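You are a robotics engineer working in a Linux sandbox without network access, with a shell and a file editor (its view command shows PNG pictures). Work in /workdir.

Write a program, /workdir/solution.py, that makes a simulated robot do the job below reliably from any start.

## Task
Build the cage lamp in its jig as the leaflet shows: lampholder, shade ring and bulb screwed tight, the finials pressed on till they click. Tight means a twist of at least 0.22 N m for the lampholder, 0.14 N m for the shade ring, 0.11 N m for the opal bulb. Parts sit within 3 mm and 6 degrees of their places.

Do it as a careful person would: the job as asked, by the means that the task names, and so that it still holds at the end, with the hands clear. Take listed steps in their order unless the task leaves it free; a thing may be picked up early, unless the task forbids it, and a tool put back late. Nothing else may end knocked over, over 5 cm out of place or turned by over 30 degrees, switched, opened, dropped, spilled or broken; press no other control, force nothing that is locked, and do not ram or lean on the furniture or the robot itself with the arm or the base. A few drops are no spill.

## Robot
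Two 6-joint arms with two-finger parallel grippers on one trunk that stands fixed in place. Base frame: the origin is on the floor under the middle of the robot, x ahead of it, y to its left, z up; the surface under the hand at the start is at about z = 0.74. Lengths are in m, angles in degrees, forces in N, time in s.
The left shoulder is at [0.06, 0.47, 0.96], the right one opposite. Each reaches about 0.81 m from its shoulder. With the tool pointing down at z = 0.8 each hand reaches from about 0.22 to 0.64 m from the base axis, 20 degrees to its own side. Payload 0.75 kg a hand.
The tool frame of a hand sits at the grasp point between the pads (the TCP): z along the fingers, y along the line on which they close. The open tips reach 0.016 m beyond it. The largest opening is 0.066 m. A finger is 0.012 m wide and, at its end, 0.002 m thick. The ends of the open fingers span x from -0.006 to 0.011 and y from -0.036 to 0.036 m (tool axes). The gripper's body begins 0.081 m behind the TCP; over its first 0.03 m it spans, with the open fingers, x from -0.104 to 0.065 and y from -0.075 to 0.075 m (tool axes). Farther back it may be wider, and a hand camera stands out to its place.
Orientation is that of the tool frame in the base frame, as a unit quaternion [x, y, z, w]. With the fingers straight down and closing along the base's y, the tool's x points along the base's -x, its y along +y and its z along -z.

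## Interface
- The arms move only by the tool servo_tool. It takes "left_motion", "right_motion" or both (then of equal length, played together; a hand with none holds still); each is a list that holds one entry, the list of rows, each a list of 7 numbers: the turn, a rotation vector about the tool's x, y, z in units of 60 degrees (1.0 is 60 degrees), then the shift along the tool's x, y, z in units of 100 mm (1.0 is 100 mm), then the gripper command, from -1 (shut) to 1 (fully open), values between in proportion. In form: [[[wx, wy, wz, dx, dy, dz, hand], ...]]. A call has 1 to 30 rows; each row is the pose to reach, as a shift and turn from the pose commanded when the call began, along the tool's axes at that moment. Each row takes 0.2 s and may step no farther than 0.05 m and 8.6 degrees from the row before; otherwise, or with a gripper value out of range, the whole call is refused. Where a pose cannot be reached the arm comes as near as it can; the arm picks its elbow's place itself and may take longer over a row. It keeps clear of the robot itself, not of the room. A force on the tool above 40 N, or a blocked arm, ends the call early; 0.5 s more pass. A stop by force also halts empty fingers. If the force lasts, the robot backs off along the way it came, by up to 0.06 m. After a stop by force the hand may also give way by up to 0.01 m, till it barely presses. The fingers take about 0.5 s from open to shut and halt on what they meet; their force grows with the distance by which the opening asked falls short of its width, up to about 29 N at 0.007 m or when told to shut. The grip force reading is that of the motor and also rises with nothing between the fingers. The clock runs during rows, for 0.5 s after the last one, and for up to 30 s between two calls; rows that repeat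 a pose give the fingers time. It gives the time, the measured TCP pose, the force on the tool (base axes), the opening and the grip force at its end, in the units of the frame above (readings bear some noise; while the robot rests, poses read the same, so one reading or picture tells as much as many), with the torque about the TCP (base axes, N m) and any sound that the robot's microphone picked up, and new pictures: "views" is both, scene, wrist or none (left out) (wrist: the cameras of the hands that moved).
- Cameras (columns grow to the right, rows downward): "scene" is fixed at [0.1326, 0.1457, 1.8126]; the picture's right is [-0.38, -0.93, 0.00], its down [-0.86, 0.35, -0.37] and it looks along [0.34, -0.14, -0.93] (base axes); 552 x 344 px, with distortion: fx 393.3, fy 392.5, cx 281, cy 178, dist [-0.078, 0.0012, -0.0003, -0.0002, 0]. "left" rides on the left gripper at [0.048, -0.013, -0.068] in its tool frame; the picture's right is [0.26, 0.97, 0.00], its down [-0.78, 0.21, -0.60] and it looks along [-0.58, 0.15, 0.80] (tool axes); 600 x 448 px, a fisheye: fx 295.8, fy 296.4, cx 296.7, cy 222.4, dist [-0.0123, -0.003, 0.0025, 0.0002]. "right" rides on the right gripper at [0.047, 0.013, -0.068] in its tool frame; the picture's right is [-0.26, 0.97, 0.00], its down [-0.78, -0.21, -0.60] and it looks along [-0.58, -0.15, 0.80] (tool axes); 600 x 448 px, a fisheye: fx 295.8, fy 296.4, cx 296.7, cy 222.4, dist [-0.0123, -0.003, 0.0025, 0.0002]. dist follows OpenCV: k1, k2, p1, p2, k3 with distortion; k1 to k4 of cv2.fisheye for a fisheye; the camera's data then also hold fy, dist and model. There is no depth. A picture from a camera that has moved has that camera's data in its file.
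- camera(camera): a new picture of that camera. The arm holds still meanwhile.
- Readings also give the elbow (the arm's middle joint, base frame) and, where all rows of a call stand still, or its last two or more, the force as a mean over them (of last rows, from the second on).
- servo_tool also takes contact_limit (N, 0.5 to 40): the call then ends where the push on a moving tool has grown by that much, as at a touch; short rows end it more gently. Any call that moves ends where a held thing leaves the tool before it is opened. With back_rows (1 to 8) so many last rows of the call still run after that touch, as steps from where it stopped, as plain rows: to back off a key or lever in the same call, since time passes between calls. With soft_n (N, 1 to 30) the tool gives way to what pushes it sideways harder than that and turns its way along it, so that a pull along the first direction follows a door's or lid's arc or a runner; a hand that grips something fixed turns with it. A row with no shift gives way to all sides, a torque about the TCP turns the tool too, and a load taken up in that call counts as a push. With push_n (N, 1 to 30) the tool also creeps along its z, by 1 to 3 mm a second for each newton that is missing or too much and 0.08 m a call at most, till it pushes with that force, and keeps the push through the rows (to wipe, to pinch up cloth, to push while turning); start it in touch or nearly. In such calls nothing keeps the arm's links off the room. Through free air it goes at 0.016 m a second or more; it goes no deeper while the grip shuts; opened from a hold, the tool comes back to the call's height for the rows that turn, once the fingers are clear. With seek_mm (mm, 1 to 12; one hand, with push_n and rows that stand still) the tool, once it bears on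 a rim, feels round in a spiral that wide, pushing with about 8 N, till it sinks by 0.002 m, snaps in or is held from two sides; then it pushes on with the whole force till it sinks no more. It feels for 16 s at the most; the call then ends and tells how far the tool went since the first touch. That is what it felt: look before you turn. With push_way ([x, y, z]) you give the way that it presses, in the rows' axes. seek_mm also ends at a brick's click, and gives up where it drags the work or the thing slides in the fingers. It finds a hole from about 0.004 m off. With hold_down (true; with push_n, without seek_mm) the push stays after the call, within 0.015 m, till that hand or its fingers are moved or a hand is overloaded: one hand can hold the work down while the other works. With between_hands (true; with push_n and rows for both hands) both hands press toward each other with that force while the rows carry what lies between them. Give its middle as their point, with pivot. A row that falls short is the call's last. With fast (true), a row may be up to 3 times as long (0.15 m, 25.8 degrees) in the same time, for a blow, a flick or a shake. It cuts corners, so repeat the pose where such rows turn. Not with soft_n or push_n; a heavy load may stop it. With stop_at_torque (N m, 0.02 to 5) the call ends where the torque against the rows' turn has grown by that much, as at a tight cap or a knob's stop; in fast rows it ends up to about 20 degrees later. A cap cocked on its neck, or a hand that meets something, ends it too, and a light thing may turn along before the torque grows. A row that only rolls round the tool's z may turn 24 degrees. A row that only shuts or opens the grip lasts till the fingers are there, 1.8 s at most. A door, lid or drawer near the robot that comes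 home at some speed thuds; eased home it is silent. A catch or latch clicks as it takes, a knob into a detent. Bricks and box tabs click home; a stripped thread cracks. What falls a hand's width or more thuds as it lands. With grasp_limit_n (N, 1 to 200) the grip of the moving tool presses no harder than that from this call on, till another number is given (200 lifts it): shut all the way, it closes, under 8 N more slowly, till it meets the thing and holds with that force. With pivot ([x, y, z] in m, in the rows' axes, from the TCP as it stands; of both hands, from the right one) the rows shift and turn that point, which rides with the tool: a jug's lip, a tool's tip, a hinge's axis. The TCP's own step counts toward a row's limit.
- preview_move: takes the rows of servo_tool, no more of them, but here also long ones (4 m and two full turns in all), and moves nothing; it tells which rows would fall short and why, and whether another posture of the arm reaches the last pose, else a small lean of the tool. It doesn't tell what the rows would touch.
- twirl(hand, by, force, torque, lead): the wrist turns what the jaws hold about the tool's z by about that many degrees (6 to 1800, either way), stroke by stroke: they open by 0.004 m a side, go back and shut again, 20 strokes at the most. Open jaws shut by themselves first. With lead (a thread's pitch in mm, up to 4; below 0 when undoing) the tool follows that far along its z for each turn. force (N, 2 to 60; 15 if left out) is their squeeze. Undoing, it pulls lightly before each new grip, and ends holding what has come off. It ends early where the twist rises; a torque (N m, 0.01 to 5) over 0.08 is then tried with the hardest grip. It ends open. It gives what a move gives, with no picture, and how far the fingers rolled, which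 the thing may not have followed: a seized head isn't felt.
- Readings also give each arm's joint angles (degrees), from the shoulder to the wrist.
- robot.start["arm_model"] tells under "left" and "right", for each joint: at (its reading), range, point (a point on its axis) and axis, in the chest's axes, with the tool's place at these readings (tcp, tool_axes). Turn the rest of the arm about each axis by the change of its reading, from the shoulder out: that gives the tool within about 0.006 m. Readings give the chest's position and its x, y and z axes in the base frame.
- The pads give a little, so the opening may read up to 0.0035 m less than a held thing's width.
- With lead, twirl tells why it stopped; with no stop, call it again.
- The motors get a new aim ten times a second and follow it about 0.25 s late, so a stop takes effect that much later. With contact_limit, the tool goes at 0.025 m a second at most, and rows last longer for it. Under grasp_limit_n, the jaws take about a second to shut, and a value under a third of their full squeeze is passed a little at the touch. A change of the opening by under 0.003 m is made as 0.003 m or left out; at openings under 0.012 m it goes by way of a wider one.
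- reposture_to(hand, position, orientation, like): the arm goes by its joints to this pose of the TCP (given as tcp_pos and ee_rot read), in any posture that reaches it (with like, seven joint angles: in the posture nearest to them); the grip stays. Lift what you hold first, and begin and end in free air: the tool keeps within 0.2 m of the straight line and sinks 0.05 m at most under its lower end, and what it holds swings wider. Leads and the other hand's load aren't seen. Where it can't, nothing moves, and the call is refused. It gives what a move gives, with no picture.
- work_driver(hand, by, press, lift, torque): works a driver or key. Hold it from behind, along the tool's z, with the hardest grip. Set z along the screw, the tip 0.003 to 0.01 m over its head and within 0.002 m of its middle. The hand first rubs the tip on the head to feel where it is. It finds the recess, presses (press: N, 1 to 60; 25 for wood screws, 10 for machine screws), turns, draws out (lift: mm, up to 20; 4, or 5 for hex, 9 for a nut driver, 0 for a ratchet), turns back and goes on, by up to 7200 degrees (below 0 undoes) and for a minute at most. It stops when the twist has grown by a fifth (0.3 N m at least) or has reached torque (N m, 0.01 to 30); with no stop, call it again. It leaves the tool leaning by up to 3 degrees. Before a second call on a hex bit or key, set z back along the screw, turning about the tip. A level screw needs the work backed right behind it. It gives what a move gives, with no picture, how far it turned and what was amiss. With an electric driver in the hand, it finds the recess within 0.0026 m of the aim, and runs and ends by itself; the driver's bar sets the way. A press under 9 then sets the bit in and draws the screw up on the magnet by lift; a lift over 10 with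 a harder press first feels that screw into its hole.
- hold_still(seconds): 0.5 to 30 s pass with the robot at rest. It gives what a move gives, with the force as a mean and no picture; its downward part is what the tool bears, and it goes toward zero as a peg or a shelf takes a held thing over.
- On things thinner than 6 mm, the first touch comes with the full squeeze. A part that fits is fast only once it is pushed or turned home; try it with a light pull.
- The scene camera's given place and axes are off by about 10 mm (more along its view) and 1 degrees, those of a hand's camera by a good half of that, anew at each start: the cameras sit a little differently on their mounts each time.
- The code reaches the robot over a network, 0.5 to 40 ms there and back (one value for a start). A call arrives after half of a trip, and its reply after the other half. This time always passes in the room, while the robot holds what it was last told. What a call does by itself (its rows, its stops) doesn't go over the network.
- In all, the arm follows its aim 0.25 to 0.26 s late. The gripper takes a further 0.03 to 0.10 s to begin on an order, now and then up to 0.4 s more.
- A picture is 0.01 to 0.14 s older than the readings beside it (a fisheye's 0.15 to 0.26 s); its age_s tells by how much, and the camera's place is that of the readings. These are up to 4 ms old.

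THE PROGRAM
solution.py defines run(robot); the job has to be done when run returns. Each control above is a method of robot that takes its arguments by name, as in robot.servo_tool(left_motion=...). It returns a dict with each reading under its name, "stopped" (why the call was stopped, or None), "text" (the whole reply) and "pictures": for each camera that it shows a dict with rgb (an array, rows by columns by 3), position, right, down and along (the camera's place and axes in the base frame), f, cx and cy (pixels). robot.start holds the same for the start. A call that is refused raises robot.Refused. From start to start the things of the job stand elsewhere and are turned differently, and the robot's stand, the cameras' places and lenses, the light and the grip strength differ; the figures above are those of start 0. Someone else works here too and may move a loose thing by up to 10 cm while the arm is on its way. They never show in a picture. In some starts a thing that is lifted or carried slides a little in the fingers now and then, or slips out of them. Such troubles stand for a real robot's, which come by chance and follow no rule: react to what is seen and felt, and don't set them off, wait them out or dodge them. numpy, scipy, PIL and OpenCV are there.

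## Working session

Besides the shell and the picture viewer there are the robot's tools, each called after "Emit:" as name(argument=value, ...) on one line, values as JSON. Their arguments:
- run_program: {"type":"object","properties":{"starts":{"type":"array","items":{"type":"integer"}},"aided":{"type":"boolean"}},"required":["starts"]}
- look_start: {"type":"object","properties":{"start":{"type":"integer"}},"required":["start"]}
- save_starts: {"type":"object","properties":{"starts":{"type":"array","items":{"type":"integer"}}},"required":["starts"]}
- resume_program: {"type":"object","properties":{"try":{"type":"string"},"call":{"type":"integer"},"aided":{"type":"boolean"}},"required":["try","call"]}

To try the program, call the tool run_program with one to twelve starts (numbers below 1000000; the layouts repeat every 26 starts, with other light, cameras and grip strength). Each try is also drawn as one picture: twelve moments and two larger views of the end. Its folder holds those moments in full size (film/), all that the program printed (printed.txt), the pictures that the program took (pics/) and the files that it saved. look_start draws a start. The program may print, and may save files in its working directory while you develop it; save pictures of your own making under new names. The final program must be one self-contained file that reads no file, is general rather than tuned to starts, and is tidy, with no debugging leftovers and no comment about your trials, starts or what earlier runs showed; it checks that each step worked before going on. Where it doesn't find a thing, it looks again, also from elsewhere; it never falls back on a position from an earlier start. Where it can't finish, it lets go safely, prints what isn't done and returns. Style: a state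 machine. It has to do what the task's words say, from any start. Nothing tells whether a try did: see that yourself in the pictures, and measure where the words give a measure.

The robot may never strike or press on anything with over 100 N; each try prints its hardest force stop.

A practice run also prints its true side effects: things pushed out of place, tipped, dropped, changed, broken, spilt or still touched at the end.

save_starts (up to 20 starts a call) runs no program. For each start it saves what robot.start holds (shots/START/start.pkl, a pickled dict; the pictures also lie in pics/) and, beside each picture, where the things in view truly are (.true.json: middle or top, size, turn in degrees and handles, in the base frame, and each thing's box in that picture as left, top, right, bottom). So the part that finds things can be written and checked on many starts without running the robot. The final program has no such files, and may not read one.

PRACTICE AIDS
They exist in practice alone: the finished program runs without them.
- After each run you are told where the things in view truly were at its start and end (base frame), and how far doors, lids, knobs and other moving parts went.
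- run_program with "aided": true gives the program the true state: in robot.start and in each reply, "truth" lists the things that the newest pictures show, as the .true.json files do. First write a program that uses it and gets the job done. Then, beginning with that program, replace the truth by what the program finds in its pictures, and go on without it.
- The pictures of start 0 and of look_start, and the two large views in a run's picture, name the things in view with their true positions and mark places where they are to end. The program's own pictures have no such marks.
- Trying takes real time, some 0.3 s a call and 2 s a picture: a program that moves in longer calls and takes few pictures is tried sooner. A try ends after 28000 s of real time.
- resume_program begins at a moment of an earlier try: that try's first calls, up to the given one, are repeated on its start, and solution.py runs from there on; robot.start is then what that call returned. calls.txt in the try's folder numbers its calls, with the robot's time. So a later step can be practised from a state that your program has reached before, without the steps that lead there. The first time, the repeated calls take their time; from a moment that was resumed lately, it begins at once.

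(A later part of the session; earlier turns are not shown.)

```bash
cd /workdir && cat src/a_head.py src/c_shapes.py
```

```text
"""Builds the cage lamp in its jig, as a state machine for the two-armed robot."""
from collections import Counter, namedtuple
from contextlib import suppress
from functools import cache, cached_property
from itertools import islice

import cv2
import numpy as np
from scipy.spatial import cKDTree
from scipy.spatial.transform import Rotation

TABLE = 0.74
UP = np.array([0.0, 0.0, 1.0])
SIDES = {"left": -1.0, "right": 1.0}
rad = np.radians
norm = np.linalg.norm


class Setback(Exception):
    """A step did not come out as it should."""


class Stopped(Setback):
    """A move ended before its last row."""


class Lost(Setback):
    """A part is not where it was thought to be."""


# ---------------------------------------------------------------- geometry

def unit(v):
    return v / np.maximum(norm(v, axis=-1, keepdims=True), 1e-12)


def wrap(angle, period=2 * np.pi):
    return (angle + period / 2) % period - period / 2


def rot(axis, angle):
    """Rotation matrices about the x (0), y (1) or z (2) axis, for one angle or many."""
    angle = np.asarray(angle, float)
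    i, j = (axis + 1) % 3, (axis + 2) % 3
    m = np.zeros(angle.shape + (3, 3))
    m[..., axis, axis] = 1
    m[..., i, i] = m[..., j, j] = np.cos(angle)
    m[..., j, i] = np.sin(angle)
    m[..., i, j] = -m[..., j, i]
    return m


def turn(rotvec):
    return Rotation.from_rotvec(rotvec).as_matrix()


def rotvec(matrix):
    return Rotation.from_matrix(matrix).as_rotvec()


def pose(place=(0, 0, 0), axes=np.eye(3)):
    """The matrices of one pose or many."""
    t = np.zeros(np.broadcast_shapes(np.shape(place)[:-1], axes.shape[:-2]) + (4, 4))
    t[..., :3, :3], t[..., :3, 3], t[..., 3, 3] = axes, place, 1
    return t


def inverse(t):
    return pose(-t[:3, :3].T @ t[:3, 3], t[:3, :3].T)


def apply(t, points):
    return np.asarray(points, float) @ t[:3, :3].T + t[:3, 3]


def shifted(t, by):
    return pose(t[..., :3, 3] + by, t[..., :3, :3])


def raised(t, height):
    return shifted(t, UP * height)


def backed(t, by):
    return shifted(t, -by * t[..., :3, 2])


def turned(t, vector, about):
    """The pose t after a turn by a rotation vector about a point."""
    r = turn(vector)
    return pose(about + r @ (t[:3, 3] - about), r @ t[:3, :3])


def between(a, b, share):
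    return pose(a[:3, 3] + share * (b[:3, 3] - a[:3, 3]),
                turn(share * rotvec(b[:3, :3] @ a[:3, :3].T)) @ a[:3, :3])


def apart(a, b):
    """Distance and angle between two poses."""
    return norm(a[:3, 3] - b[:3, 3]), norm(rotvec(a[:3, :3] @ b[:3, :3].T))


def heading(v):
    return np.arctan2(v[1], v[0])


def polar(radius, angle, z=0.0):
    radius, angle, z = np.broadcast_arrays(radius, angle, z)
    return np.stack([radius * np.cos(angle), radius * np.sin(angle), z], -1)


def tool_axes(yaw, lean=0.0, roll=0.0):
    """Fingers down and leaning toward yaw, the way that the hand's camera faces."""
    return rot(2, yaw) @ rot(1, -lean) @ np.diag([-1.0, 1.0, -1.0]) @ rot(2, roll)


# -------------------------------------------------------------- kinematics

UPPER_ARM = np.array([0.05955, 0.0, 0.3])
FOREARM = 0.3
HAND = 0.2


def shoulder(side):
    return np.array([0.06, -0.47 * SIDES[side], 0.96])


def chain(side, q):
    """Elbow, wrist, TCP and tool axes for joint angles q (one set or many)."""
    s, q = SIDES[side], np.asarray(q)
    r = rot(2, s * q[..., 0]) @ rot(1, q[..., 1])
    elbow = shoulder(side) + r @ UPPER_ARM
    r = r @ rot(1, q[..., 2])
    wrist = elbow + FOREARM * r[..., 2]
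    r = r @ rot(2, s * q[..., 3]) @ rot(1, q[..., 4]) @ rot(2, s * q[..., 5])
    return elbow, wrist, wrist + HAND * r[..., 2], r


def forward(side, q):
    return pose(*chain(side, q)[2:])


def backward(side, t):
    """Joint angles for tool poses t, elbow up and wrist bent down; NaN beyond reach."""
    s = SIDES[side]
    w = t[..., :3, 3] - HAND * t[..., :3, 2] - shoulder(side)
    upper, crank = norm(UPPER_ARM), np.arctan2(UPPER_ARM[0], UPPER_ARM[2])
    cos = ((w * w).sum(-1) - upper ** 2 - FOREARM ** 2) / (2 * upper * FOREARM)
    bend = np.arccos(np.where(np.abs(cos) <= 1, cos, np.nan))
    swing = np.arctan2(w[..., 1], w[..., 0])
    rise = (np.arctan2(np.hypot(w[..., 0], w[..., 1]), w[..., 2])
            - np.arctan2(FOREARM * np.sin(bend), upper + FOREARM * cos))
    m = np.swapaxes(rot(2, swing) @ rot(1, rise + bend), -1, -2) @ t[..., :3, :3]
    return np.stack([s * swing, rise - crank, bend + crank,
                     s * np.arctan2(m[..., 1, 2], m[..., 0, 2]),
                     np.arccos(np.clip(m[..., 2, 2], -1, 1)),
                     s * np.arctan2(m[..., 2, 1], -m[..., 2, 0])], -1)


# ------------------------------------------------------------------ shapes
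# Shapes are given in millimetres, as stacks of rings that run counter-clockwise.

BEAD = 0.0025
DARK, PLAIN, BRIGHT = -1, 0, 1
SIXTHS = rad(60) * np.arange(6)


def ring(radius, z, sides=48):
    return polar(radius, np.arange(sides) * 2 * np.pi / sides, z)


def hexagon(flats, z):
    return ring(flats / np.sqrt(3), z, 6)


def oblong(x0, x1, y0, y1, z):
    return np.array([[x1, y0, z], [x1, y1, z], [x0, y1, z], [x0, y0, z]], float)


def lathe(*profile):
    return np.array([ring(radius, z) for radius, z in profile])


def box(x0, x1, y0, y1, z0, z1):
    return np.array([oblong(x0, x1, y0, y1, z) for z in (z0, z1)])


def bar(path, across, width, depth):
    """A bar along a flat path: its width lies across the path's plane, its depth in it."""
    path, across = np.array(path, float), np.array(across, float)
    ways = unit(np.diff(path, axis=0))
    ways = np.vstack([ways[:1], unit(ways[1:] + ways[:-1]) / norm(ways[1:] + ways[:-1], axis=1)[:, None] * 2,
                      ways[-1:]])
    section = oblong(-depth / 2, depth / 2, -width / 2, width / 2, 0)
    return path[:, None] + section[:, :1] * np.cross(across, ways)[:, None] + section[:, 1:2] * across


def six_round(rings):
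    return [rings @ rot(2, angle).T for angle in SIXTHS]


class Shape:
    """The edges and the skin of a thing. Solids and marks (outlines on a level face) come
    with their tone against what is around them."""

    def __init__(self, solids, marks=(), spacing=2.0):
        self.spacing, self.rows, skin = spacing, [], []
        for rings, tone in solids:
            ends = [np.broadcast_to(r.mean(0), r.shape)[None] for r in (rings[0], rings[-1])]
            a = np.concatenate([ends[0], rings, ends[1]])
            b = np.roll(a, -1, 1)
            faces = unit(np.cross(b[1:] - a[:-1], a[1:] - b[:-1]))
            self.add(a[1:-1], b[1:-1], faces[:-1], faces[1:], tone)
            self.add(a[1:-2], a[2:-1], np.roll(faces, 1, 1)[1:-1], faces[1:-1], tone)
            for i, k in np.ndindex(faces.shape[:2]):
                corners = np.array([[a[i, k], b[i, k]], [a[i + 1, k], b[i + 1, k]]])
                u, v = (self.shares(norm(np.diff(corners, axis=n), axis=-1).max(), 2 * spacing) for n in (0, 1))
                skin.append(np.einsum("ia,jb,abc->ijc", np.c_[1 - u, u], np.c_[1 - v, v], corners).reshape(-1, 3)
                            - 2 * faces[i, k])
        for outline, tone in marks:
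            after = np.roll(outline, -1, 0)
            facing = np.broadcast_to(unit(np.cross(outline, after).sum(0)), outline.shape)
            self.add(outline, after, facing, facing, tone, np.cross(after - outline, facing))
        rows = np.concatenate(self.rows)
        self.points, self.ways, self.outward = rows[:, :3] / 1000, rows[:, 3:6], rows[:, 6:9]
        self.faces, self.tones = rows[:, 9:15].reshape(-1, 2, 3), rows[:, 15]
        self.marked = rows[:, 16] > 0
        self.sharp = (self.faces[:, 0] * self.faces[:, 1]).sum(1) < 0.8
        skin = np.concatenate(skin)
        self.beads = skin[np.unique(np.round(skin / (1.6 * spacing)), axis=0, return_index=True)[1]] / 1000
        self.bead = BEAD * max(1, spacing / 2.5)
        coarse = self.beads[np.unique(np.round(self.beads / 0.009), axis=0, return_index=True)[1]]
        self.coarse = np.c_[coarse, np.full(len(coarse), 0.004)]
        self.middle = (self.points.min(0) + self.points.max(0)) / 2
        self.radius = norm(self.points - self.middle, axis=1).max()

    @staticmethod
    def shares(length, spacing):
        count = max(1, round(length / spacing))
        return (np.arange(count) + 0.5) / count

    def add(self, starts, ends, one, other, tone, outward=None):
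        marked = outward is not None
        columns = (starts, ends, one, other, outward if marked else one + other)
        for a, b, m, n, out in zip(*(np.reshape(c, (-1, 3)) for c in columns)):
            shares = self.shares(norm(b - a), self.spacing)[:, None]
            rest = np.r_[unit(b - a), unit(out), m, n, tone, marked]
            self.rows.append(np.hstack([a + shares * (b - a), np.tile(rest, (len(shares), 1))]))


def balls(x0, x1, y0, y1, z0, z1, radius):
    """Spheres that fill a box, as rows of centre and radius in metres."""
    lines = [np.linspace(a + 0.7 * radius, b - 0.7 * radius, int(np.ceil((b - a) / (1.4 * radius))))
             if b - a > 2 * radius else [(a + b) / 2] for a, b in ((x0, x1), (y0, y1), (z0, z1))]
    centres = np.stack(np.meshgrid(*lines), -1).reshape(-1, 3)
    return np.c_[centres, np.full(len(centres), radius)] / 1000


def finger_balls():
    rows, z = [], 15.0
    while z > -75:
        x0, x1, y0, y1 = (np.interp(-z, [-16, 0, 40, 55], column) for column in
                          ([-2, -7, -26, -33], [8, 13, 24, 27], [0, 0, 2, 3], [2.5, 8, 27, 29]))
        radius = max((y1 - y0) / 2, 1.5)
        rows.append(balls(x0, x1, y0, y1, z, z, radius))
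        z -= 1.3 * radius
    return np.vstack(rows)


FINGER = finger_balls()
PALM = np.vstack([balls(-38, 20, -80, 80, -103, -75, 15), balls(-35, 25, -28, 28, -140, -100, 30),
                  balls(-104, -45, -38, 38, -152, -97, 25), balls(28, 70, -30, 30, -108, -62, 17),
                  balls(-35, 35, -35, 35, -245, -130, 42)])
BODY = np.array([np.r_[shoulder(side) - drop * UP, radius] for side in SIDES
                 for drop, radius in ((0.1, 0.075), (0.19, 0.1))])


def fingers(opening):
    finger = FINGER + [0, opening / 2, 0, 0]
    return np.vstack([finger, finger * [1, -1, 1, 1]])


def hand_balls(opening):
    return np.vstack([fingers(opening), PALM])


def placed(t, spheres):
    return np.c_[apply(t, spheres[:, :3]), spheres[:, 3]]


RIB_PATH = np.array([(x, 0, z) for x, z in ((0, 4.4), (0, 26.3), (31.8, 46.3), (59.9, 118.8), (35.7, 154.9), (35.7, 166.3))])
DOME = [(27.3 * np.cos(a), 76.3 + 27.3 * np.sin(a)) for a in rad(np.arange(0, 81, 16))]
SLANT = pose((0, 0, 4), rot(1, rad(30)))

SHAPES = {
    "jig": lambda: Shape(
        [(box(-54.8, 54.8, -54.8, 54.8, 0, 11.8), PLAIN), (lathe((21, 11.8), (21, 33)), PLAIN)],
        [(hexagon(22.6, 33), DARK)] + [(ring(4, 12, 12) + [x, y, 0], PLAIN) for x in (-42, 42) for y in (-42, 42)]),
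    "racks": lambda: Shape(
        [(box(75, 135, -415, -165, 0, 24), PLAIN), (box(-5, 45, 140, 440, 0, 24), PLAIN),
         (box(-160, 30, -321, -309, 0, 12), PLAIN), (box(-160, 30, -391, -379, 0, 12), PLAIN)], spacing=2.5),
    "leaflet": lambda: Shape([(apply(SLANT, box(0, 4, -210, 210, 0, 301)), BRIGHT)], spacing=6),
    "cord grip": lambda: Shape(
        [(np.array([hexagon(21.6, 0.1), hexagon(21.6, 30)]), DARK), (np.array([hexagon(13.7, 30), hexagon(13.7, 85)]), DARK),
         (lathe((4.3, 85), (4.3, 97.9)), DARK)], spacing=1.5),
    "collar": lambda: Shape([(lathe((19, 0.1), (26.8, 5), (26.8, 16)), DARK)], [(ring(8.3, 16, 24), DARK)]),
    "hub": lambda: Shape(
        [(lathe((52, 0), (52, 26)), DARK), (lathe((15, 26), (15, 40)), PLAIN)],
        [(hexagon(14.3, 40), DARK)] + [(slot @ rot(2, rad(30)).T, DARK) for slot in six_round(oblong(35, 45, -2.6, 2.6, 26))]),
    "lampholder": lambda: Shape(
        [(lathe((19.1, 0.3), (19.1, 56)), PLAIN)],
        [(ring(13.4, 56, 32), DARK), (ring(5.3, 0.3, 24)[::-1], DARK)]),
    "sleeve": lambda: Shape([(lathe((22, 0.3), (22, 49.2)), DARK)], [(ring(19.7, 49.2), DARK)]),
    "shade ring": lambda: Shape([(lathe((26.9, 0.3), (26.9, 11.4)), DARK)], [(ring(19.4, 11.4), PLAIN)]),
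    "bulb": lambda: Shape([(lathe((12.7, 0), (12.7, 25)), PLAIN), (lathe((14.3, 25), (17.2, 40), (25.6, 66), *DOME), BRIGHT)]),
    "rib": lambda: Shape(
        [(bar(RIB_PATH, (0, 1, 0), 4, 5.2), DARK), (box(-5.4, 10.8, -5.2, 5.2, 0, 4.4), DARK),
         (box(-4.7, 4.7, -1.8, 1.8, -21.4, 0), DARK), (box(28.4, 43, -2, 2, 166.3, 170.7), DARK),
         (lathe((1.7, 170.7), (1.7, 180), (0.3, 184.5))[:, ::4] + [35.7, 0, 0], PLAIN)], spacing=1.5),
    "hoop": lambda: Shape(
        [(part, DARK) for part in six_round(bar(polar(76.3, np.linspace(0.11, rad(60) - 0.11, 8), 2.5), UP, 4.4, 9.3))
         + six_round(box(66, 86.8, -8.2, 8.2, 0.3, 4.7))],
        [(eye, DARK) for eye in six_round(oblong(71.2, 81.6, -2.7, 2.7, 4.7))]),
    "finial": lambda: Shape([(lathe((7.3, 0), (7.3, 10), (6.4, 10.3), (6.4, 14), (3, 16))[:, ::2], DARK)], spacing=1.2),
}
```

```bash
cd /workdir && cat src/e_arm.py src/f_plan.py
```

```text
# -------------------------------------------------------------------- arms

LOWEST, HIGHEST = rad([-150, -95, 30, -165, 12, -168]), rad([150, 66, 165, 165, 115, 168])
LEVERS = np.array([0.6, 0.6, 0.45, 0.15, 0.25, 0.12])
OPEN, STAND_OFF = 0.066, 0.05


def jacobian(side, q):
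    """How the TCP's shift and turn follow from the joints."""
    place, axes = chain(side, q + 1e-6 * np.vstack([np.zeros(6), np.eye(6)]))[2:]
    return np.hstack([place[1:] - place[0], rotvec(axes[1:] @ axes[0].T)]).T / 1e-6


def travel(a, b):
    return norm((a - b) * LEVERS, axis=-1)


def opening_for(width):
    return OPEN if width > 0.045 else width + 0.018


class Arm:
    """Moves one arm. Each joint sticks until its aim leads it by the edge of a friction band,
    so aims are set ahead by that edge while it moves and in the band's middle at rest."""

    STIFFNESS = np.array([43.0, 220.0, 227.0, 60.0, 37.0, 10.0])
    BAND = rad([0.16, 0.72, 0.38, 0.22, 0.25, 0.2])
    ASTRAY = rad([1.3, 2.3, 1.6, 2, 2, 2])

    def __init__(self, cell, side):
        self.cell, self.side = cell, side
        self.linkage = Linkage(side)
        self.middle = rad([0, -1.05, -0.42, 0, 0, 0])
        self.opening, self.load, self.grip, self.held = OPEN, None, None, None
        self.q = self.aim = self.width = self.force = self.torque = None
        self.troubles = []

    @property
    def tool(self):
        return self.linkage.tool(self.q)

    @property
    def other(self):
        return next(arm for arm in self.cell.arms if arm is not self)

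    @property
    def emptied(self):
        """Whether the load has slipped out of the fingers."""
        return bool(self.load) and self.width < 0.4 * self.held

    def spheres(self, q=None, opening=None, loaded=True):
        """The arm, its hand and its load as spheres, in one posture or many."""
        q, link = self.q if q is None else q, self.linkage
        hand = hand_balls(max(self.opening, self.width) if opening is None else opening)
        if self.load and loaded:
            hand = np.vstack([hand, placed(self.grip, self.load.shape.coarse)])
        elbow, wrist, tcp, axes = chain(self.side, q + link.errors[:6])
        shares = np.linspace(0, 1, 8)[:, None]
        centres = np.concatenate([shoulder(self.side) + shares[3:] * (elbow - shoulder(self.side))[..., None, :],
                                  elbow[..., None, :] + shares * (wrist - elbow)[..., None, :],
                                  tcp[..., None, :] + hand[:, :3] @ np.swapaxes(axes, -1, -2)], -2)
        radii = np.r_[np.full(13, 0.045), hand[:, 3]]
        return np.concatenate([apply(link.foot(), centres), np.broadcast_to(radii[:, None], centres.shape[:-1] + (1,))], -1)

    def strain(self, q):
        """How awkward postures are: infinite out of range, and higher near those that have led to trouble."""
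        cost = (np.clip((rad(60) - q[..., 2]) / rad(30), 0, None) ** 2 + np.clip((rad(35) - q[..., 4]) / rad(20), 0, None) ** 2
                + (q[..., 3] / rad(110)) ** 2 + (q[..., 5] / rad(150)) ** 4
                + sum(1.5 * np.exp(-(travel(q, trouble) / 0.08) ** 2) for trouble in self.troubles))
        return np.where(((q > LOWEST) & (q < HIGHEST)).all(-1), cost, np.inf)

    def joints(self, tools):
        path = self.linkage.joints(np.array(tools))
        if not np.isfinite(path).all():
            raise Setback(f"the {self.side} arm cannot reach a pose")
        return path

    def before(self, tools, share=1.0):
        """Poses in front of grips: drawn back along the fingers, or partly upward where that would straighten the wrist."""
        straight = (self.linkage.joints(backed(tools, STAND_OFF))[..., 4] < rad(16)) & (np.abs(tools[..., 2, 1]) < 0.2)
        return np.where(straight[..., None, None], raised(backed(tools, 0.015 * share), 0.04 * share), backed(tools, STAND_OFF * share))

    def read(self, reply):
        self.q = backward(self.side, told_pose(reply, self.side))
        self.width = reply[self.side + "_width"]
        self.force, self.torque = (np.array(reply[self.side + key]) for key in ("_ft_force", "_torque"))
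        if self.load:
            self.load.place = self.tool @ self.grip

    def led(self, q, steps=0.0):
        """The aims for postures that are reached by the given steps of the joints."""
        burden = rad([0, 0.8, 0, 0, 0, 0]) * np.clip(np.sin(q[..., 1:2]) - 0.33, -0.3, None)
        return q + self.middle - burden + (self.BAND + burden) * np.clip(steps / rad(0.01), -1, 1)

    def take_aim(self):
        """Puts the commanded pose, which no reading tells, at a known place."""
        self.aim = self.led(np.clip(self.q, LOWEST, HIGHEST))
        t = forward(self.side, self.aim)
        with suppress(self.cell.robot.Refused):
            self.cell.call("reposture_to", hand=self.side, position=t[:3, 3].tolist(),
                           orientation=Rotation.from_matrix(t[:3, :3]).as_quat().tolist(),
                           like=np.insert(np.degrees(self.aim), 2, 0).tolist())

    def halt(self, reason):
        self.take_aim()
        raise Stopped(f"the {self.side} arm {reason}")

    def play(self, aims, **options):
        """Runs through joint aims, one a row."""
        steps = []
        for before, aim in zip([self.aim] + list(aims), aims):
            far, wide = apart(forward(self.side, before), forward(self.side, aim))
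            count = int(max(far / 0.047, wide / rad(8.2))) + 1
            steps += list(np.linspace(before, aim, count + 1)[1:])
        for part in np.array_split(np.array(steps), -(-len(steps) // 30)):
            origin = inverse(forward(self.side, self.aim))
            moves = [origin @ forward(self.side, aim) for aim in part]
            rows = [np.r_[rotvec(t[:3, :3]) / rad(60), t[:3, 3] / 0.1, 2 * self.opening / OPEN - 1].tolist() for t in moves]
            reply = self.cell.call("servo_tool", **{self.side + "_motion": [rows]}, **options)
            self.aim = part[-1]
            if self.emptied:
                self.halt(f"lost the {self.load.name}")
            if reply["stopped"]:
                self.halt(reply["stopped"])
            if "out of reach" in reply["text"]:
                self.troubles.append(self.q)
                self.halt("fell short of a pose")

    def aims_along(self, path, pace):
        """Aims that lead the arm along a path of joint angles at up to pace metres a row."""
        length = np.r_[0, np.cumsum(norm(np.diff(path, axis=0) * [0.55, 0.55, 0.4, 0.25, 0.3, 0.25], axis=1))]
        shares = np.linspace(0, 1, int(1.2 * length[-1] / pace) + 2)
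        shares -= 0.5 * np.sin(2 * np.pi * shares) / (2 * np.pi)
        points = np.array([np.interp(shares * length[-1], length, column) for column in np.transpose(path)]).T
        aims = list(self.led(points[1:], np.diff(points, axis=0)))
        return aims + aims[-1:] * 2

    def follow(self, path, pace):
        self.play(self.aims_along(np.vstack([self.q, path]), pace) + [self.led(path[-1])])

    def slide(self, target, pace=0.015):
        """Moves the tool in a straight line."""
        far, wide = apart(self.tool, target)
        shares = np.linspace(0, 1, int(far / 0.01 + wide / 0.1) + 2)[1:]
        self.follow(self.joints([between(self.tool, target, share) for share in shares]), pace)

    def arrive(self, goal):
        """Checks a move through free air, and shifts the bands' middles by a part of what it fell short."""
        if (np.abs(goal - self.q) > self.ASTRAY).any():
            self.halt("did not get to its goal")
        self.middle = self.middle + np.clip(goal - self.q, -self.BAND, self.BAND) * [0.05, 0.3, 0.2, 0.05, 0.1, 0.05]

    def settle(self, target, point):
        """Moves the tool to a pose through free air, until a point that rides with it is in place."""
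        for _ in range(3):
            self.slide(target)
            self.arrive(self.joints(target))
            off = apply(self.tool @ inverse(target), point) - point
            if norm(off[:2]) < 0.0015 and abs(off[2]) < 0.002:
                break

    def move_fingers(self, opening):
        self.opening = opening
        for _ in range(2):
            with suppress(Stopped):
                return self.play([self.aim], grasp_limit_n=200)

    def take(self, thing, grip):
        self.load, self.grip, self.held = thing, grip, self.width
        thing.place = self.tool @ grip

    def slack(self):
        """The ways that the load may have swung or slid between the pads."""
        axes = self.tool[:3, :3]
        return np.hstack([swings(self.load, self.tool[:3, 3], axes, (1.2, 3.5, 1.5)),
                          np.vstack([axes * (0.002, 0.0015, 0.002), np.zeros((3, 3))])])

    def let_go(self, width):
        """Opens the fingers from a thing of that width and draws them back."""
        self.load = None
        self.move_fingers(opening_for(width))
        self.slide(self.before(self.tool), 0.02)

    def bear(self, tools, force, **options):
        """Leads the tool through poses, one a row, while it bears down with a force."""
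        path = self.joints(tools)
        push = -force * jacobian(self.side, self.q)[2] / self.STIFFNESS
        self.play(list(self.led(path, np.diff(np.vstack([self.q, path]), axis=0)) + push), **options)

    def press(self, force):
        """Bears straight down with a force beyond the shoulder's friction, and eases off again."""
        push = -force * jacobian(self.side, self.q)[2] / self.STIFFNESS
        self.play([self.led(self.q, share * np.eye(6)[1]) + share * push for share in (0.3, 0.6, 0.8, 1, 1, 1, 1, 0.6, 0.3, 0)])

    def stab(self, tool, point, way, tilt):
        """Lifts the load off a rim, tips it about a point of it so that its edge toward way dips, and
        lowers it on a slant along way."""
        tool = turned(tool, tilt * np.cross(UP, way), point)
        off, over, under = self.joints([raised(self.tool, 0.003), shifted(tool, 0.004 * UP - 0.002 * way), raised(tool, -0.006)])
        self.play(self.aims_along([self.q, off, over], 0.007) + self.aims_along([over, under], 0.004) + [self.led(under)])

    def rock(self, tool, point, way, stroke, tilt):
        """Tips the load about a point so that its edge toward way dips, draws it along way from
        stroke[0] to stroke[1] until that edge meets a wall, and rights it there."""
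        def at(slide, share, height=0.0):
            return shifted(turned(tool, share * tilt * np.cross(UP, way), point), slide * way + height * UP)

        self.slide(at(stroke[0], 1, 0.003), 0.01)
        self.bear([at(stroke[0], 1, 0.001), at(stroke[0], 1)] + [at(slide, 1) for slide in np.linspace(*stroke, 7)]
                  + [at(stroke[1], share) for share in (0.7, 0.4, 0.1, -0.2, -0.2)]
                  + [at(stroke[1] * share, 0, -0.001) for share in (0.6, 0.3, 0)], 3.5)
# ---------------------------------------------------------------- planning

class Obstacles:
    """A floor and a set of spheres, to keep other spheres away from."""

    SIGHT = 0.035

    def __init__(self, spheres, floor=TABLE):
        self.floor = floor
        sizes = BEAD * 1.5 ** np.ceil(np.log(np.maximum(spheres[:, 3] / BEAD, 1)) / np.log(1.5) - 0.2)
        self.groups = [(cKDTree(spheres[sizes == size, :3], leafsize=32, balanced_tree=False),
                        spheres[sizes == size, 3].max()) for size in np.unique(sizes)]

    def gaps(self, spheres, headroom=1.0):
        """The room around each sphere; of its height over the floor only one part in headroom counts."""
        centres, radii = spheres[..., :3], spheres[..., 3]
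        gaps = np.minimum((centres[..., 2] - self.floor - radii) / headroom, self.SIGHT)
        for tree, size in self.groups:
            reach = radii + size + self.SIGHT
            near = ((centres > tree.mins - reach[..., None]) & (centres < tree.maxes + reach[..., None])).all(-1)
            for batch in (near & (radii < 0.01), near & (radii >= 0.01)):
                if batch.any():
                    found = tree.query(centres[batch], eps=0.05, distance_upper_bound=reach[batch].max())[0]
                    gaps[batch] = np.minimum(gaps[batch], found - size - radii[batch])
        return gaps

    def crowding(self, spheres):
        """A cost for each set of a hand's spheres: infinite if any of them has too little room."""
        radii = spheres[..., 3]
        room = self.gaps(spheres) - 0.0005 - 0.3 * np.minimum(radii, 0.025)
        cost = 2 * (np.clip(1 - room / np.minimum(0.02, 2 * radii), 0, 1) ** 2 * np.where(radii > 0.005, 1, 0.4)).max(-1)
        return np.where(room.min(-1) > 0, cost, np.inf)


def shortest(lengths):
    """The shortest way from node 0 to node 1."""
    total, after = lengths[:, 1].copy(), np.ones(len(lengths), int)
    total[1] = 0
    for _ in range(5):
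        ways = lengths + total
        better = ways.min(1) < total
        total, after = np.where(better, ways.min(1), total), np.where(better, ways.argmin(1), after)
    path = [0]
    while path[-1] != 1:
        path.append(after[path[-1]])
    return path


def route(arm, goal, obstacles, margin=0.022):
    """A short path of postures to the goal that keeps a margin, less so next to its ends."""
    def gaps(postures):
        return obstacles.gaps(arm.spheres(postures), headroom=3)

    def clear(a, b):
        path = np.linspace(a, b, int(travel(a, b) / 0.012) + 3)[1:-1]
        for part in (path[2::5], np.delete(path, np.s_[2::5], 0)):
            need = np.minimum((spare + 4 * margin * travel(part[:, None], ends)[..., None]).min(1), margin)
            if (gaps(part) < need).any():
                return False
        return True

    ends = np.array([arm.q, goal])
    spare = gaps(ends) - 0.002
    if clear(*ends):
        return ends[1:]
    chance = np.random.default_rng(1)
    tools = [arm.linkage.tool(q) for q in ends]
    for count in (30, 200):
        stops = [raised(backed(t, back), height) for t in tools
                 for height, back in ((0.04, 0), (0.09, 0), (0.16, 0), (0.24, 0), (0, 0.06), (0.06, 0.06), (0.12, 0.12))]
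        stops += [shifted(t, by) for t in tools for by in chance.normal([0, 0, 0.06], 0.05, (count // 3, 3))]
        for share in chance.uniform(-0.1, 1.1, count):
            t = shifted(between(*tools, share), chance.normal([-0.04, 0, 0.1], 0.09))
            stops.append(turned(t, chance.normal(0, 0.3, 3), t[:3, 3]))
        nodes = arm.linkage.joints(np.array(stops))
        mixes = nodes[chance.integers(len(nodes), size=(2, count))]
        nodes = np.vstack([nodes, np.hstack([mixes[0, :, :3], ends[chance.integers(2, size=count), 3:]]), mixes.mean(0)])
        nodes = nodes[np.isfinite(arm.strain(nodes))]
        nodes = np.vstack([ends, nodes[gaps(nodes).min(-1) > margin]])
        lengths, passed = travel(nodes[:, None], nodes) + 0.03, set()
        for _ in range(2 * count + 40):
            path = shortest(lengths)
            for i, j in zip(path, path[1:]):
                if (i, j) not in passed and not clear(nodes[i], nodes[j]):
                    lengths[i, j] = lengths[j, i] = 1e3
                    lengths[[i, j]] += 0.02
                    break
                passed.add((i, j))
            else:
                return nodes[path[1:]]
    return None


def viewpoints(arm, points, obstacles, screens, far=0.15, dip=rad(28), beside=None):
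    """Postures from which the arm's camera sees the points past the screens, best first and each
    with its cost. With beside, an eye, they look from another side than that one."""
    chance, count, centre = np.random.default_rng(2), 2500, points.mean(0)
    lens = arm.linkage.lens()
    yaws, dips = chance.uniform(-np.pi, np.pi, count), chance.uniform(rad(8), rad(85), count)
    eyes = centre - far * chance.uniform(1, 1.9, (count, 1)) * polar(np.cos(dips), yaws, -np.sin(dips))
    axes = tool_axes(yaws + chance.normal(0, 0.25, count), np.pi / 2 - dips - chance.uniform(0.1, 0.85, count))
    tools = np.concatenate([arm.tool[None], pose(eyes - axes @ lens[:3, 3], axes)])
    postures = np.vstack([arm.q, arm.linkage.joints(tools[1:])])
    cameras = tools @ lens
    sight = centre - cameras[:, :3, 3]
    costs = (0.4 * arm.strain(postures) + 1.2 * np.abs(np.log(norm(sight, axis=1) / far)) + 0.8 * travel(postures, arm.q)
             + 1.5 * (np.arcsin(-unit(sight)[:, 2]) - dip) ** 2 + 2 * (1 - (unit(sight) * cameras[:, :3, 2]).sum(1)))
    if beside is not None:
        costs += 1.2 * (unit(sight[:, :2]) @ unit((centre - beside)[:2])) ** 2
    costs[0] -= 0.3
    order = np.argsort(np.nan_to_num(costs, nan=np.inf))[:min(400, np.isfinite(costs).sum())]
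    order = order[obstacles.gaps(arm.spheres(postures[order], OPEN), headroom=1.5).min(-1) > 0.02][:100]
    for k in order:
        rays = unit(apply(inverse(cameras[k]), points))
        lost = hidden(cameras[k, :3, 3], points, np.vstack([screens, placed(tools[k], fingers(OPEN))]), 0.008)
        costs[k] += 4 * (lost | (rays[:, 2] < 0.55) | (np.abs(rays[:, 1]) > 0.65)).mean()
    return [(costs[k], postures[k]) for k in sorted(order, key=costs.__getitem__)]


class Grips:
    """The ways to hold a kind of thing, as tool poses in its frame: a row for each style,
    and in it a copy for each turn that leaves the thing looking the same."""

    PAD = 0.003

    def __init__(self, shape, turns, pinches):
        own = cKDTree(shape.beads)
        styles = []
        for point, axis, width, depth, cost in pinches:
            across = unit(np.array(axis, float))
            down = unit(across * across[2] - UP)
            hand = hand_balls(opening_for(width / 1000))
            for angle in rad(np.arange(-180, 180, 12)):
                along = turn(across * angle) @ down
                axes = np.c_[np.cross(across, along), across, along]
                t = pose(np.array(point) / 1000 - axes @ [self.PAD, 0, depth / 1000], axes)
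                way_in = np.vstack([placed(backed(t, back), hand) for back in np.linspace(0, STAND_OFF, 6)])
                shut = placed(t, fingers(width / 1000))
                if ((own.query(way_in[:, :3])[0] > BEAD + 1.15 * way_in[:, 3]).all()
                        and (own.query(shut[:, :3])[0] > 0.0005 + shut[:, 3]).all()):
                    styles.append((t, width / 1000, cost))
        poses, self.widths, self.costs = (np.array(column) for column in zip(*styles))
        self.turns = pose(axes=rot(2, 2 * np.pi * np.arange(turns) / turns))
        self.poses = self.turns @ poses[:, None]

    def costs_at(self, arm, place, lift, obstacles):
        """What it costs the arm to take the thing from a place or to leave it there, with each grip,
        if the thing has to rise by lift to come free."""
        tools = place @ self.poses
        stages = [tools, arm.before(tools), raised(tools, lift), arm.before(tools, 0.5)]
        postures = arm.linkage.joints(np.array(stages))
        costs = arm.strain(postures).max(0)
        costs[(np.ptp(postures, axis=0) > 1.5).any(-1)] = np.inf
        for width in np.unique(self.widths):
            crowding = np.zeros(costs.shape)
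            for stage in postures:
                chosen = np.isfinite(costs + crowding) & (self.widths == width)[:, None]
                spheres = arm.spheres(stage[chosen], opening_for(width), loaded=False)
                crowding[chosen] = np.maximum(crowding[chosen], obstacles.crowding(spheres))
            costs += crowding
        return costs
```

```bash
cd /workdir && cat src/g_parts.py src/j_cell.py
```

```text
# ------------------------------------------------------------------- parts

def round_pinches(width, *levels, yaws=(0,)):
    """Pinches across a round thing; a level is a height, a depth in the fingers and a cost."""
    return [((0, 0, height), polar(1, rad(yaw)), width, depth, cost) for height, depth, cost in levels for yaw in yaws]


def rib_pinches():
    pinches = []
    for piece, share, cost in ((1, 0.55, 0.3), (2, 0.3, 0.2), (2, 0.7, 0.3), (3, 0.3, 0.5), (3, 0.75, 0.8), (4, 0.6, 1.1)):
        start, end = RIB_PATH[piece:piece + 2]
        for axis, width in ((np.array([0, 1, 0]), 4), (np.cross(end - start, (0, 1, 0)), 5)):
            pinches += [(start + share * (end - start), sign * axis, width, 5, cost) for sign in (1, -1)]
    return pinches


# For each kind of part: how many turns about its axis leave it looking the same, and where it is pinched.
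HOLDS = {
    "cord grip": (6, round_pinches(14, (52, 3, 0), (68, 3, 0.6), yaws=(30,))),
    "collar": (24, round_pinches(54, (9, 10, 0), (11, 11, 0.3))),
    "hub": (6, round_pinches(29, (34, 10, 0), (36, 11, 0.5), yaws=(0, 15, 30, 45))),
    "lampholder": (24, round_pinches(38, (38, 4, 0), (28, 6, 0.2))),
    "sleeve": (24, round_pinches(44, (32, 4, 0))),
    "shade ring": (24, round_pinches(54, (7, 12, 0), (9, 12, 0.5))),
    "bulb": (24, round_pinches(51, (75, 2, 0)) + round_pinches(26, (13, 8, 1))),
    "rib": (1, rib_pinches()),
    "hoop": (6, [(polar(76.3, rad(at), 2.5), polar(sign, rad(at)), 9, 8, abs(at - 30) / 40)
                 for at in (20, 30, 40) for sign in (1, -1)]),
    "finial": (24, round_pinches(15, (7, 12, 0), (9, 12.5, 0.5))),
}
RIB_HOMES = [pose((0.0198, 0.165 + 0.05 * k, 0.026), rot(1, rad(2.85))) for k in range(6)]
GRIP_HOME, BULB_HOME = pose((0.105, -0.195, 0.004)), pose((0.105, -0.381, 0.004))
RAISED = [box(-60, 60, -60, 60, 0, 33), box(70, 140, -420, -160, 0, 26), box(-10, 50, 135, 445, 0, 26),
          box(-165, 35, -395, -305, 0, 14)]
NOTHING = np.zeros((0, 4))

# Shares of a thing's outline that the pictures must show: to find it, and to find it again close by.
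SURE, LIKELY = 0.5, 0.38


def resting(name, shift):
    """The freedom of a thing that lies loose."""
    if name in ("hoop", "rib", "cord grip", "bulb"):
        return freedom(shift, 2, 5, 0.001)
    return freedom(shift, spin=7)


def seated(thing):
    """The freedom of a part on its seat."""
    if thing.name == "rib":
        return np.hstack([swings(thing, thing.place[:3, 3], thing.place[:3, :3], (1, 1.5, 2.5)), freedom(0.0005, lift=0.001)])
    return freedom(0.001, 1.5, 3, 0.002)


def symmetry(name):
    return HOLDS[name][0] if name in HOLDS else 1


@cache
def shape_of(name):
    return SHAPES[name]()


@cache
def grips_of(name):
    return Grips(shape_of(name), *HOLDS[name])


class Thing:
    def __init__(self, name, place=None):
        self.name, self.place = name, place
        self.round = symmetry(name) > 6
        self.seat = None

    @property
    def shape(self):
        return shape_of(self.name)

    @property
    def grips(self):
        return grips_of(self.name)

    @property
    def middle(self):
        return apply(self.place, self.shape.middle)

    def spheres(self, place=None):
        beads = apply(self.place if place is None else place, self.shape.beads)
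        return np.c_[beads, np.full(len(beads), self.shape.bead)]
# -------------------------------------------------------------------- cell

# Poses of a hand over the table: x, distance to its own side, z, and inward yaw and lean.
SURVEY = [(0.44, 0.42, 1.06, -5, -8), (0.42, 0.52, 1.04, 80, 10), (0.46, 0.24, 1.07, 20, 0),
          (0.38, 0.10, 1.04, -70, -12), (0.29, 0.14, 1.04, 5, -5), (0.42, 0.06, 1.03, 45, 25)]
PARK = (0.27, 0.42, 1.07, 20, 0)
STEM = ("cord grip", "hub", "lampholder", "shade ring", "bulb")


def posture(side, x, y, z, yaw, lean):
    s = SIDES[side]
    return backward(side, pose([x, -s * y, z], tool_axes(s * rad(yaw), rad(lean))))


class Cell:
    """The robot and what it knows of the things on the table."""

    def __init__(self, robot):
        self.robot, self.things, self.heard = robot, [], ""
        self.floor, self.sway = 0.96, np.eye(4)
        self.arms = [Arm(self, side) for side in SIDES]
        for arm in self.arms:
            arm.read(robot.start)
            arm.linkage.mount = inverse(told_pose(robot.start, arm.side)) @ told_camera(robot.start["pictures"][arm.side])

    def call(self, name, **arguments):
        reply = getattr(self.robot, name)(**arguments)
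        for arm in self.arms:
            arm.read(reply)
        self.heard += reply["text"]
        return reply

    def look(self, arm):
        return View(arm, self.robot.camera(camera=arm.side)["pictures"][arm.side])

    def named(self, name):
        return [thing for thing in self.things if thing.name == name]

    @property
    def jig(self):
        return self.named("jig")[0]

    @property
    def fitted(self):
        return self.named("jig") + [thing for thing in self.things if thing.seat]

    def spheres(self, without=()):
        return np.vstack([BODY] + [thing.spheres() for thing in self.things if thing not in without])

    def lift_for(self, thing):
        """How far a thing has to rise to come free."""
        for seat in seats_for(thing.name, self.fitted):
            off = apply(inverse(seat.place), thing.place[:3, 3])
            if norm(off[:2]) < 0.015:
                return max(seat.entry + HOVER - off[2], 0.003)
        return LIFT

    def free_spots(self, radius):
        """Clear places on the table that both hands reach, best first."""
        spots = apply(self.jig.place, np.stack(np.meshgrid(np.arange(-0.19, 0.12, 0.02), np.arange(-0.3, 0.4, 0.02), 0), -1).reshape(-1, 3))
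        room = cKDTree(self.spheres()[:, :2]).query(spots[:, :2])[0] - radius
        reach = np.max([norm(spots[:, :2] - shoulder(side)[:2], axis=1) for side in SIDES], 0)
        costs = np.maximum(reach, 0.58) - np.minimum(room, 0.07) - 0.7 * np.minimum(norm(spots - self.jig.place[:3, 3], axis=1), 0.2)
        return [pose(spots[k]) for k in np.argsort(costs) if room[k] > 0.03]

    def path_to(self, arm, goal, margin=0.022):
        without = [own.load for own in self.arms]
        return route(arm, goal, Obstacles(np.vstack([self.spheres(without), arm.other.spheres()]), self.floor), margin)

    def go(self, arm, goal, then=()):
        """Takes an arm to a posture. The other arm makes room for that and for the postures to follow."""
        other, idle = arm.other, posture(arm.other.side, *PARK)
        movable = not other.load and travel(other.q, idle) > 0.03
        crowded = Obstacles(other.spheres(), 0).gaps(arm.spheres(np.array([goal, *then]))).min() < 0.02
        path = None if crowded and movable else self.path_to(arm, goal)
        if path is None and movable:
            self.go_alone(other, idle)
        self.go_alone(arm, goal, path)

    def go_alone(self, arm, goal, path=None):
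        for margin in (0.022, 0.008, 0.002):
            path = self.path_to(arm, goal, margin) if path is None else path
        if path is None:
            raise Setback(f"no path was found for the {arm.side} arm")
        arm.follow(path, 0.035 if arm.load else 0.045)
        arm.arrive(goal)

    def watch(self, arm, points, spared=NOTHING, **wishes):
        """Views of the points by an empty hand that keeps clear of the spared spheres: one, or none."""
        screens = np.vstack([self.spheres(), arm.other.spheres(loaded=False)])
        for _, goal in viewpoints(arm, points, Obstacles(np.vstack([screens, spared])), screens, **wishes)[:4]:
            with suppress(Stopped):
                if travel(goal, arm.q) < 0.001:
                    if arm.opening < OPEN:
                        arm.move_fingers(OPEN)
                    return [self.look(arm)]
                path = self.path_to(arm, goal)
                if path is not None:
                    arm.opening = OPEN
                    self.go_alone(arm, goal, path)
                    return [self.look(arm)]
        return []

    def measure(self, guesses, views, drift=0.001, landmarks=()):
        return Fit(guesses, views, lambda thing: self.spheres([thing]), drift, landmarks)

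    def move_lamp(self, move):
        self.sway = move @ self.sway
        for thing in self.fitted[1:]:
            thing.place = move @ thing.place

    def gauge(self, ways, views):
        """Measures things, each within its ways, against the jig and the lamp's stem, which may sway a little."""
        self.move_lamp(inverse(self.sway))
        jig, stem = self.jig, [thing for thing in self.fitted if thing.name in STEM]
        guesses = [Guess([thing], ways[thing]) for thing in ways] + [Guess([jig])]
        if stem:
            guesses.append(Guess(stem, np.hstack([swings(stem[0], jig.middle, np.eye(3), (0.4, 0.4, 1)), freedom(0.0003)])))
        fit = self.measure(guesses, views, 0.0016, [jig] + stem)
        self.move_lamp(guesses[-1].move)
        return fit

    def perch(self, thing, seat_place, rims, views):
        """Puts a part where the views show it best: on its seat, or caught on a rim over it. Returns the support."""
        found = []
        for height in (0, *rims):
            thing.place = seat_place @ pose(height * UP)
            fit = self.gauge({thing: seated(thing)}, views)
            found.append((fit.support[thing], fit.places[thing]))
        support, thing.place = max(found, key=lambda fit: fit[0])
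        return support

    def chart(self, views):
        corners = apply(self.jig.place, oblong(-0.235, 0.33, -0.64, 0.64, 0))[:, :2]
        return Chart(views, corners.min(0), corners.max(0))

    def candidates(self, name, chart, levels, most, ways):
        """Poses for a kind of thing that is not placed yet, each with its support, best first."""
        spheres = self.spheres()
        taken = self.spheres(self.named("racks") if max(levels) else ())
        found = [max((try_guess(name, guess, ways, chart.views, spheres) for guess in group), key=lambda fit: fit[0])
                 for group in chart.guesses(name, levels, most, taken)]
        return sorted(found, key=lambda fit: -fit[0] * (0.85 + 0.15 * fit[1][2, 2]))

    def adopt(self, name, found, count=1):
        """Adds things at the best of the found poses that are sure enough and apart."""
        for support, place in found:
            thing = Thing(name, place)
            if (support > SURE and len(self.named(name)) < count
                    and all(norm(thing.middle - like.middle) > 0.014 for like in self.named(name))):
                self.things.append(thing)

    def look_round(self, point):
        """Views of the table about a point, from above and from several sides."""
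        points = np.r_[point[:2], TABLE + 0.02] + np.vstack([ring(0.04, 0, 6), ring(0.1, 0, 12)])
        spared = balls(-120, 120, -120, 120, 0, 100, 50) + np.r_[point[:2], TABLE, 0]
        arm, views = min(self.arms, key=lambda arm: norm(shoulder(arm.side) - point)), []
        for _ in range(3):
            views += self.watch(arm, points, spared, far=0.24, dip=rad(55), beside=views[-1].eye if views else None)
        return views

    def find_again(self, name, views):
        """Looks for one more thing of a kind, and tells whether it was found."""
        count = len(self.named(name)) + 1
        if views:
            self.adopt(name, self.candidates(name, self.chart(views), [0, 0.012, 0.024], 6, resting(name, 0.004)), count)
        return len(self.named(name)) == count

    def scan(self, rise=0.0):
        """Views of the whole table from both hands."""
        left, right = self.arms
        views = []
        for arm, stops in ((right, SURVEY[::-1]), (left, SURVEY)):
            for x, y, z, yaw, lean in stops:
                goal = posture(arm.side, x, y, z + rise, yaw, lean)
                if Obstacles(self.spheres()).gaps(arm.spheres(goal)).min() > 0.02:
                    self.go(arm, goal)
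                    views.append(self.look(arm))
        return views

    def take_stock(self, views):
        """Calibrates the arms on views of the whole table, and finds the jig, the racks, the leaflet and the parts."""
        calibrate(views, 0.002, 20)
        calibrate(views, 0.0015, 6)
        self.adopt("jig", sorted((try_guess("jig", guess, freedom(0.004, spin=1.5), views, NOTHING)
                                  for guess in Chart(views, (0.25, -0.4), (0.7, 0.7)).jig_guesses()), key=lambda fit: -fit[0]))
        if not self.things:
            raise Setback("the jig was not found")
        jig, racks = self.jig, Thing("racks", self.jig.place)
        calibrate(views, 0.00125, 3, [apply(jig.place, corners.reshape(-1, 3) / 1000) for corners in RAISED])
        racks.place = self.measure([Guess([racks], freedom(0.002, spin=0.7))], views).places[racks]
        jig.place = try_guess("jig", racks.place, freedom(0.001), views, NOTHING)[1]
        self.things.append(racks)
        chart, home = self.chart(views), racks.place
        self.adopt("leaflet", self.candidates("leaflet", chart, [0], 2, freedom(0.012, 1, 2)))
        self.adopt("rib", [try_guess("rib", home @ t, freedom(0.002, 1, 2, 0.001), views, self.spheres()) for t in RIB_HOMES], 6)
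        self.adopt("cord grip", [try_guess("cord grip", home @ GRIP_HOME, freedom(0.002, 1, 5), views, self.spheres())])
        self.adopt("bulb", [try_guess("bulb", home @ BULB_HOME, freedom(0.002, 2, lift=0.002), views, self.spheres())])
        for name, height in (("hub", 0), ("hoop", 0.012), ("collar", 0), ("shade ring", 0.024), ("sleeve", 0), ("bulb", 0),
                             ("lampholder", 0.024), ("finial", 0)):
            count = 6 if name == "finial" else 1
            if not self.named(name):
                self.adopt(name, self.candidates(name, chart, [height], count + 1 + count // 3, resting(name, 0.004)), count)
        self.floor = TABLE
```

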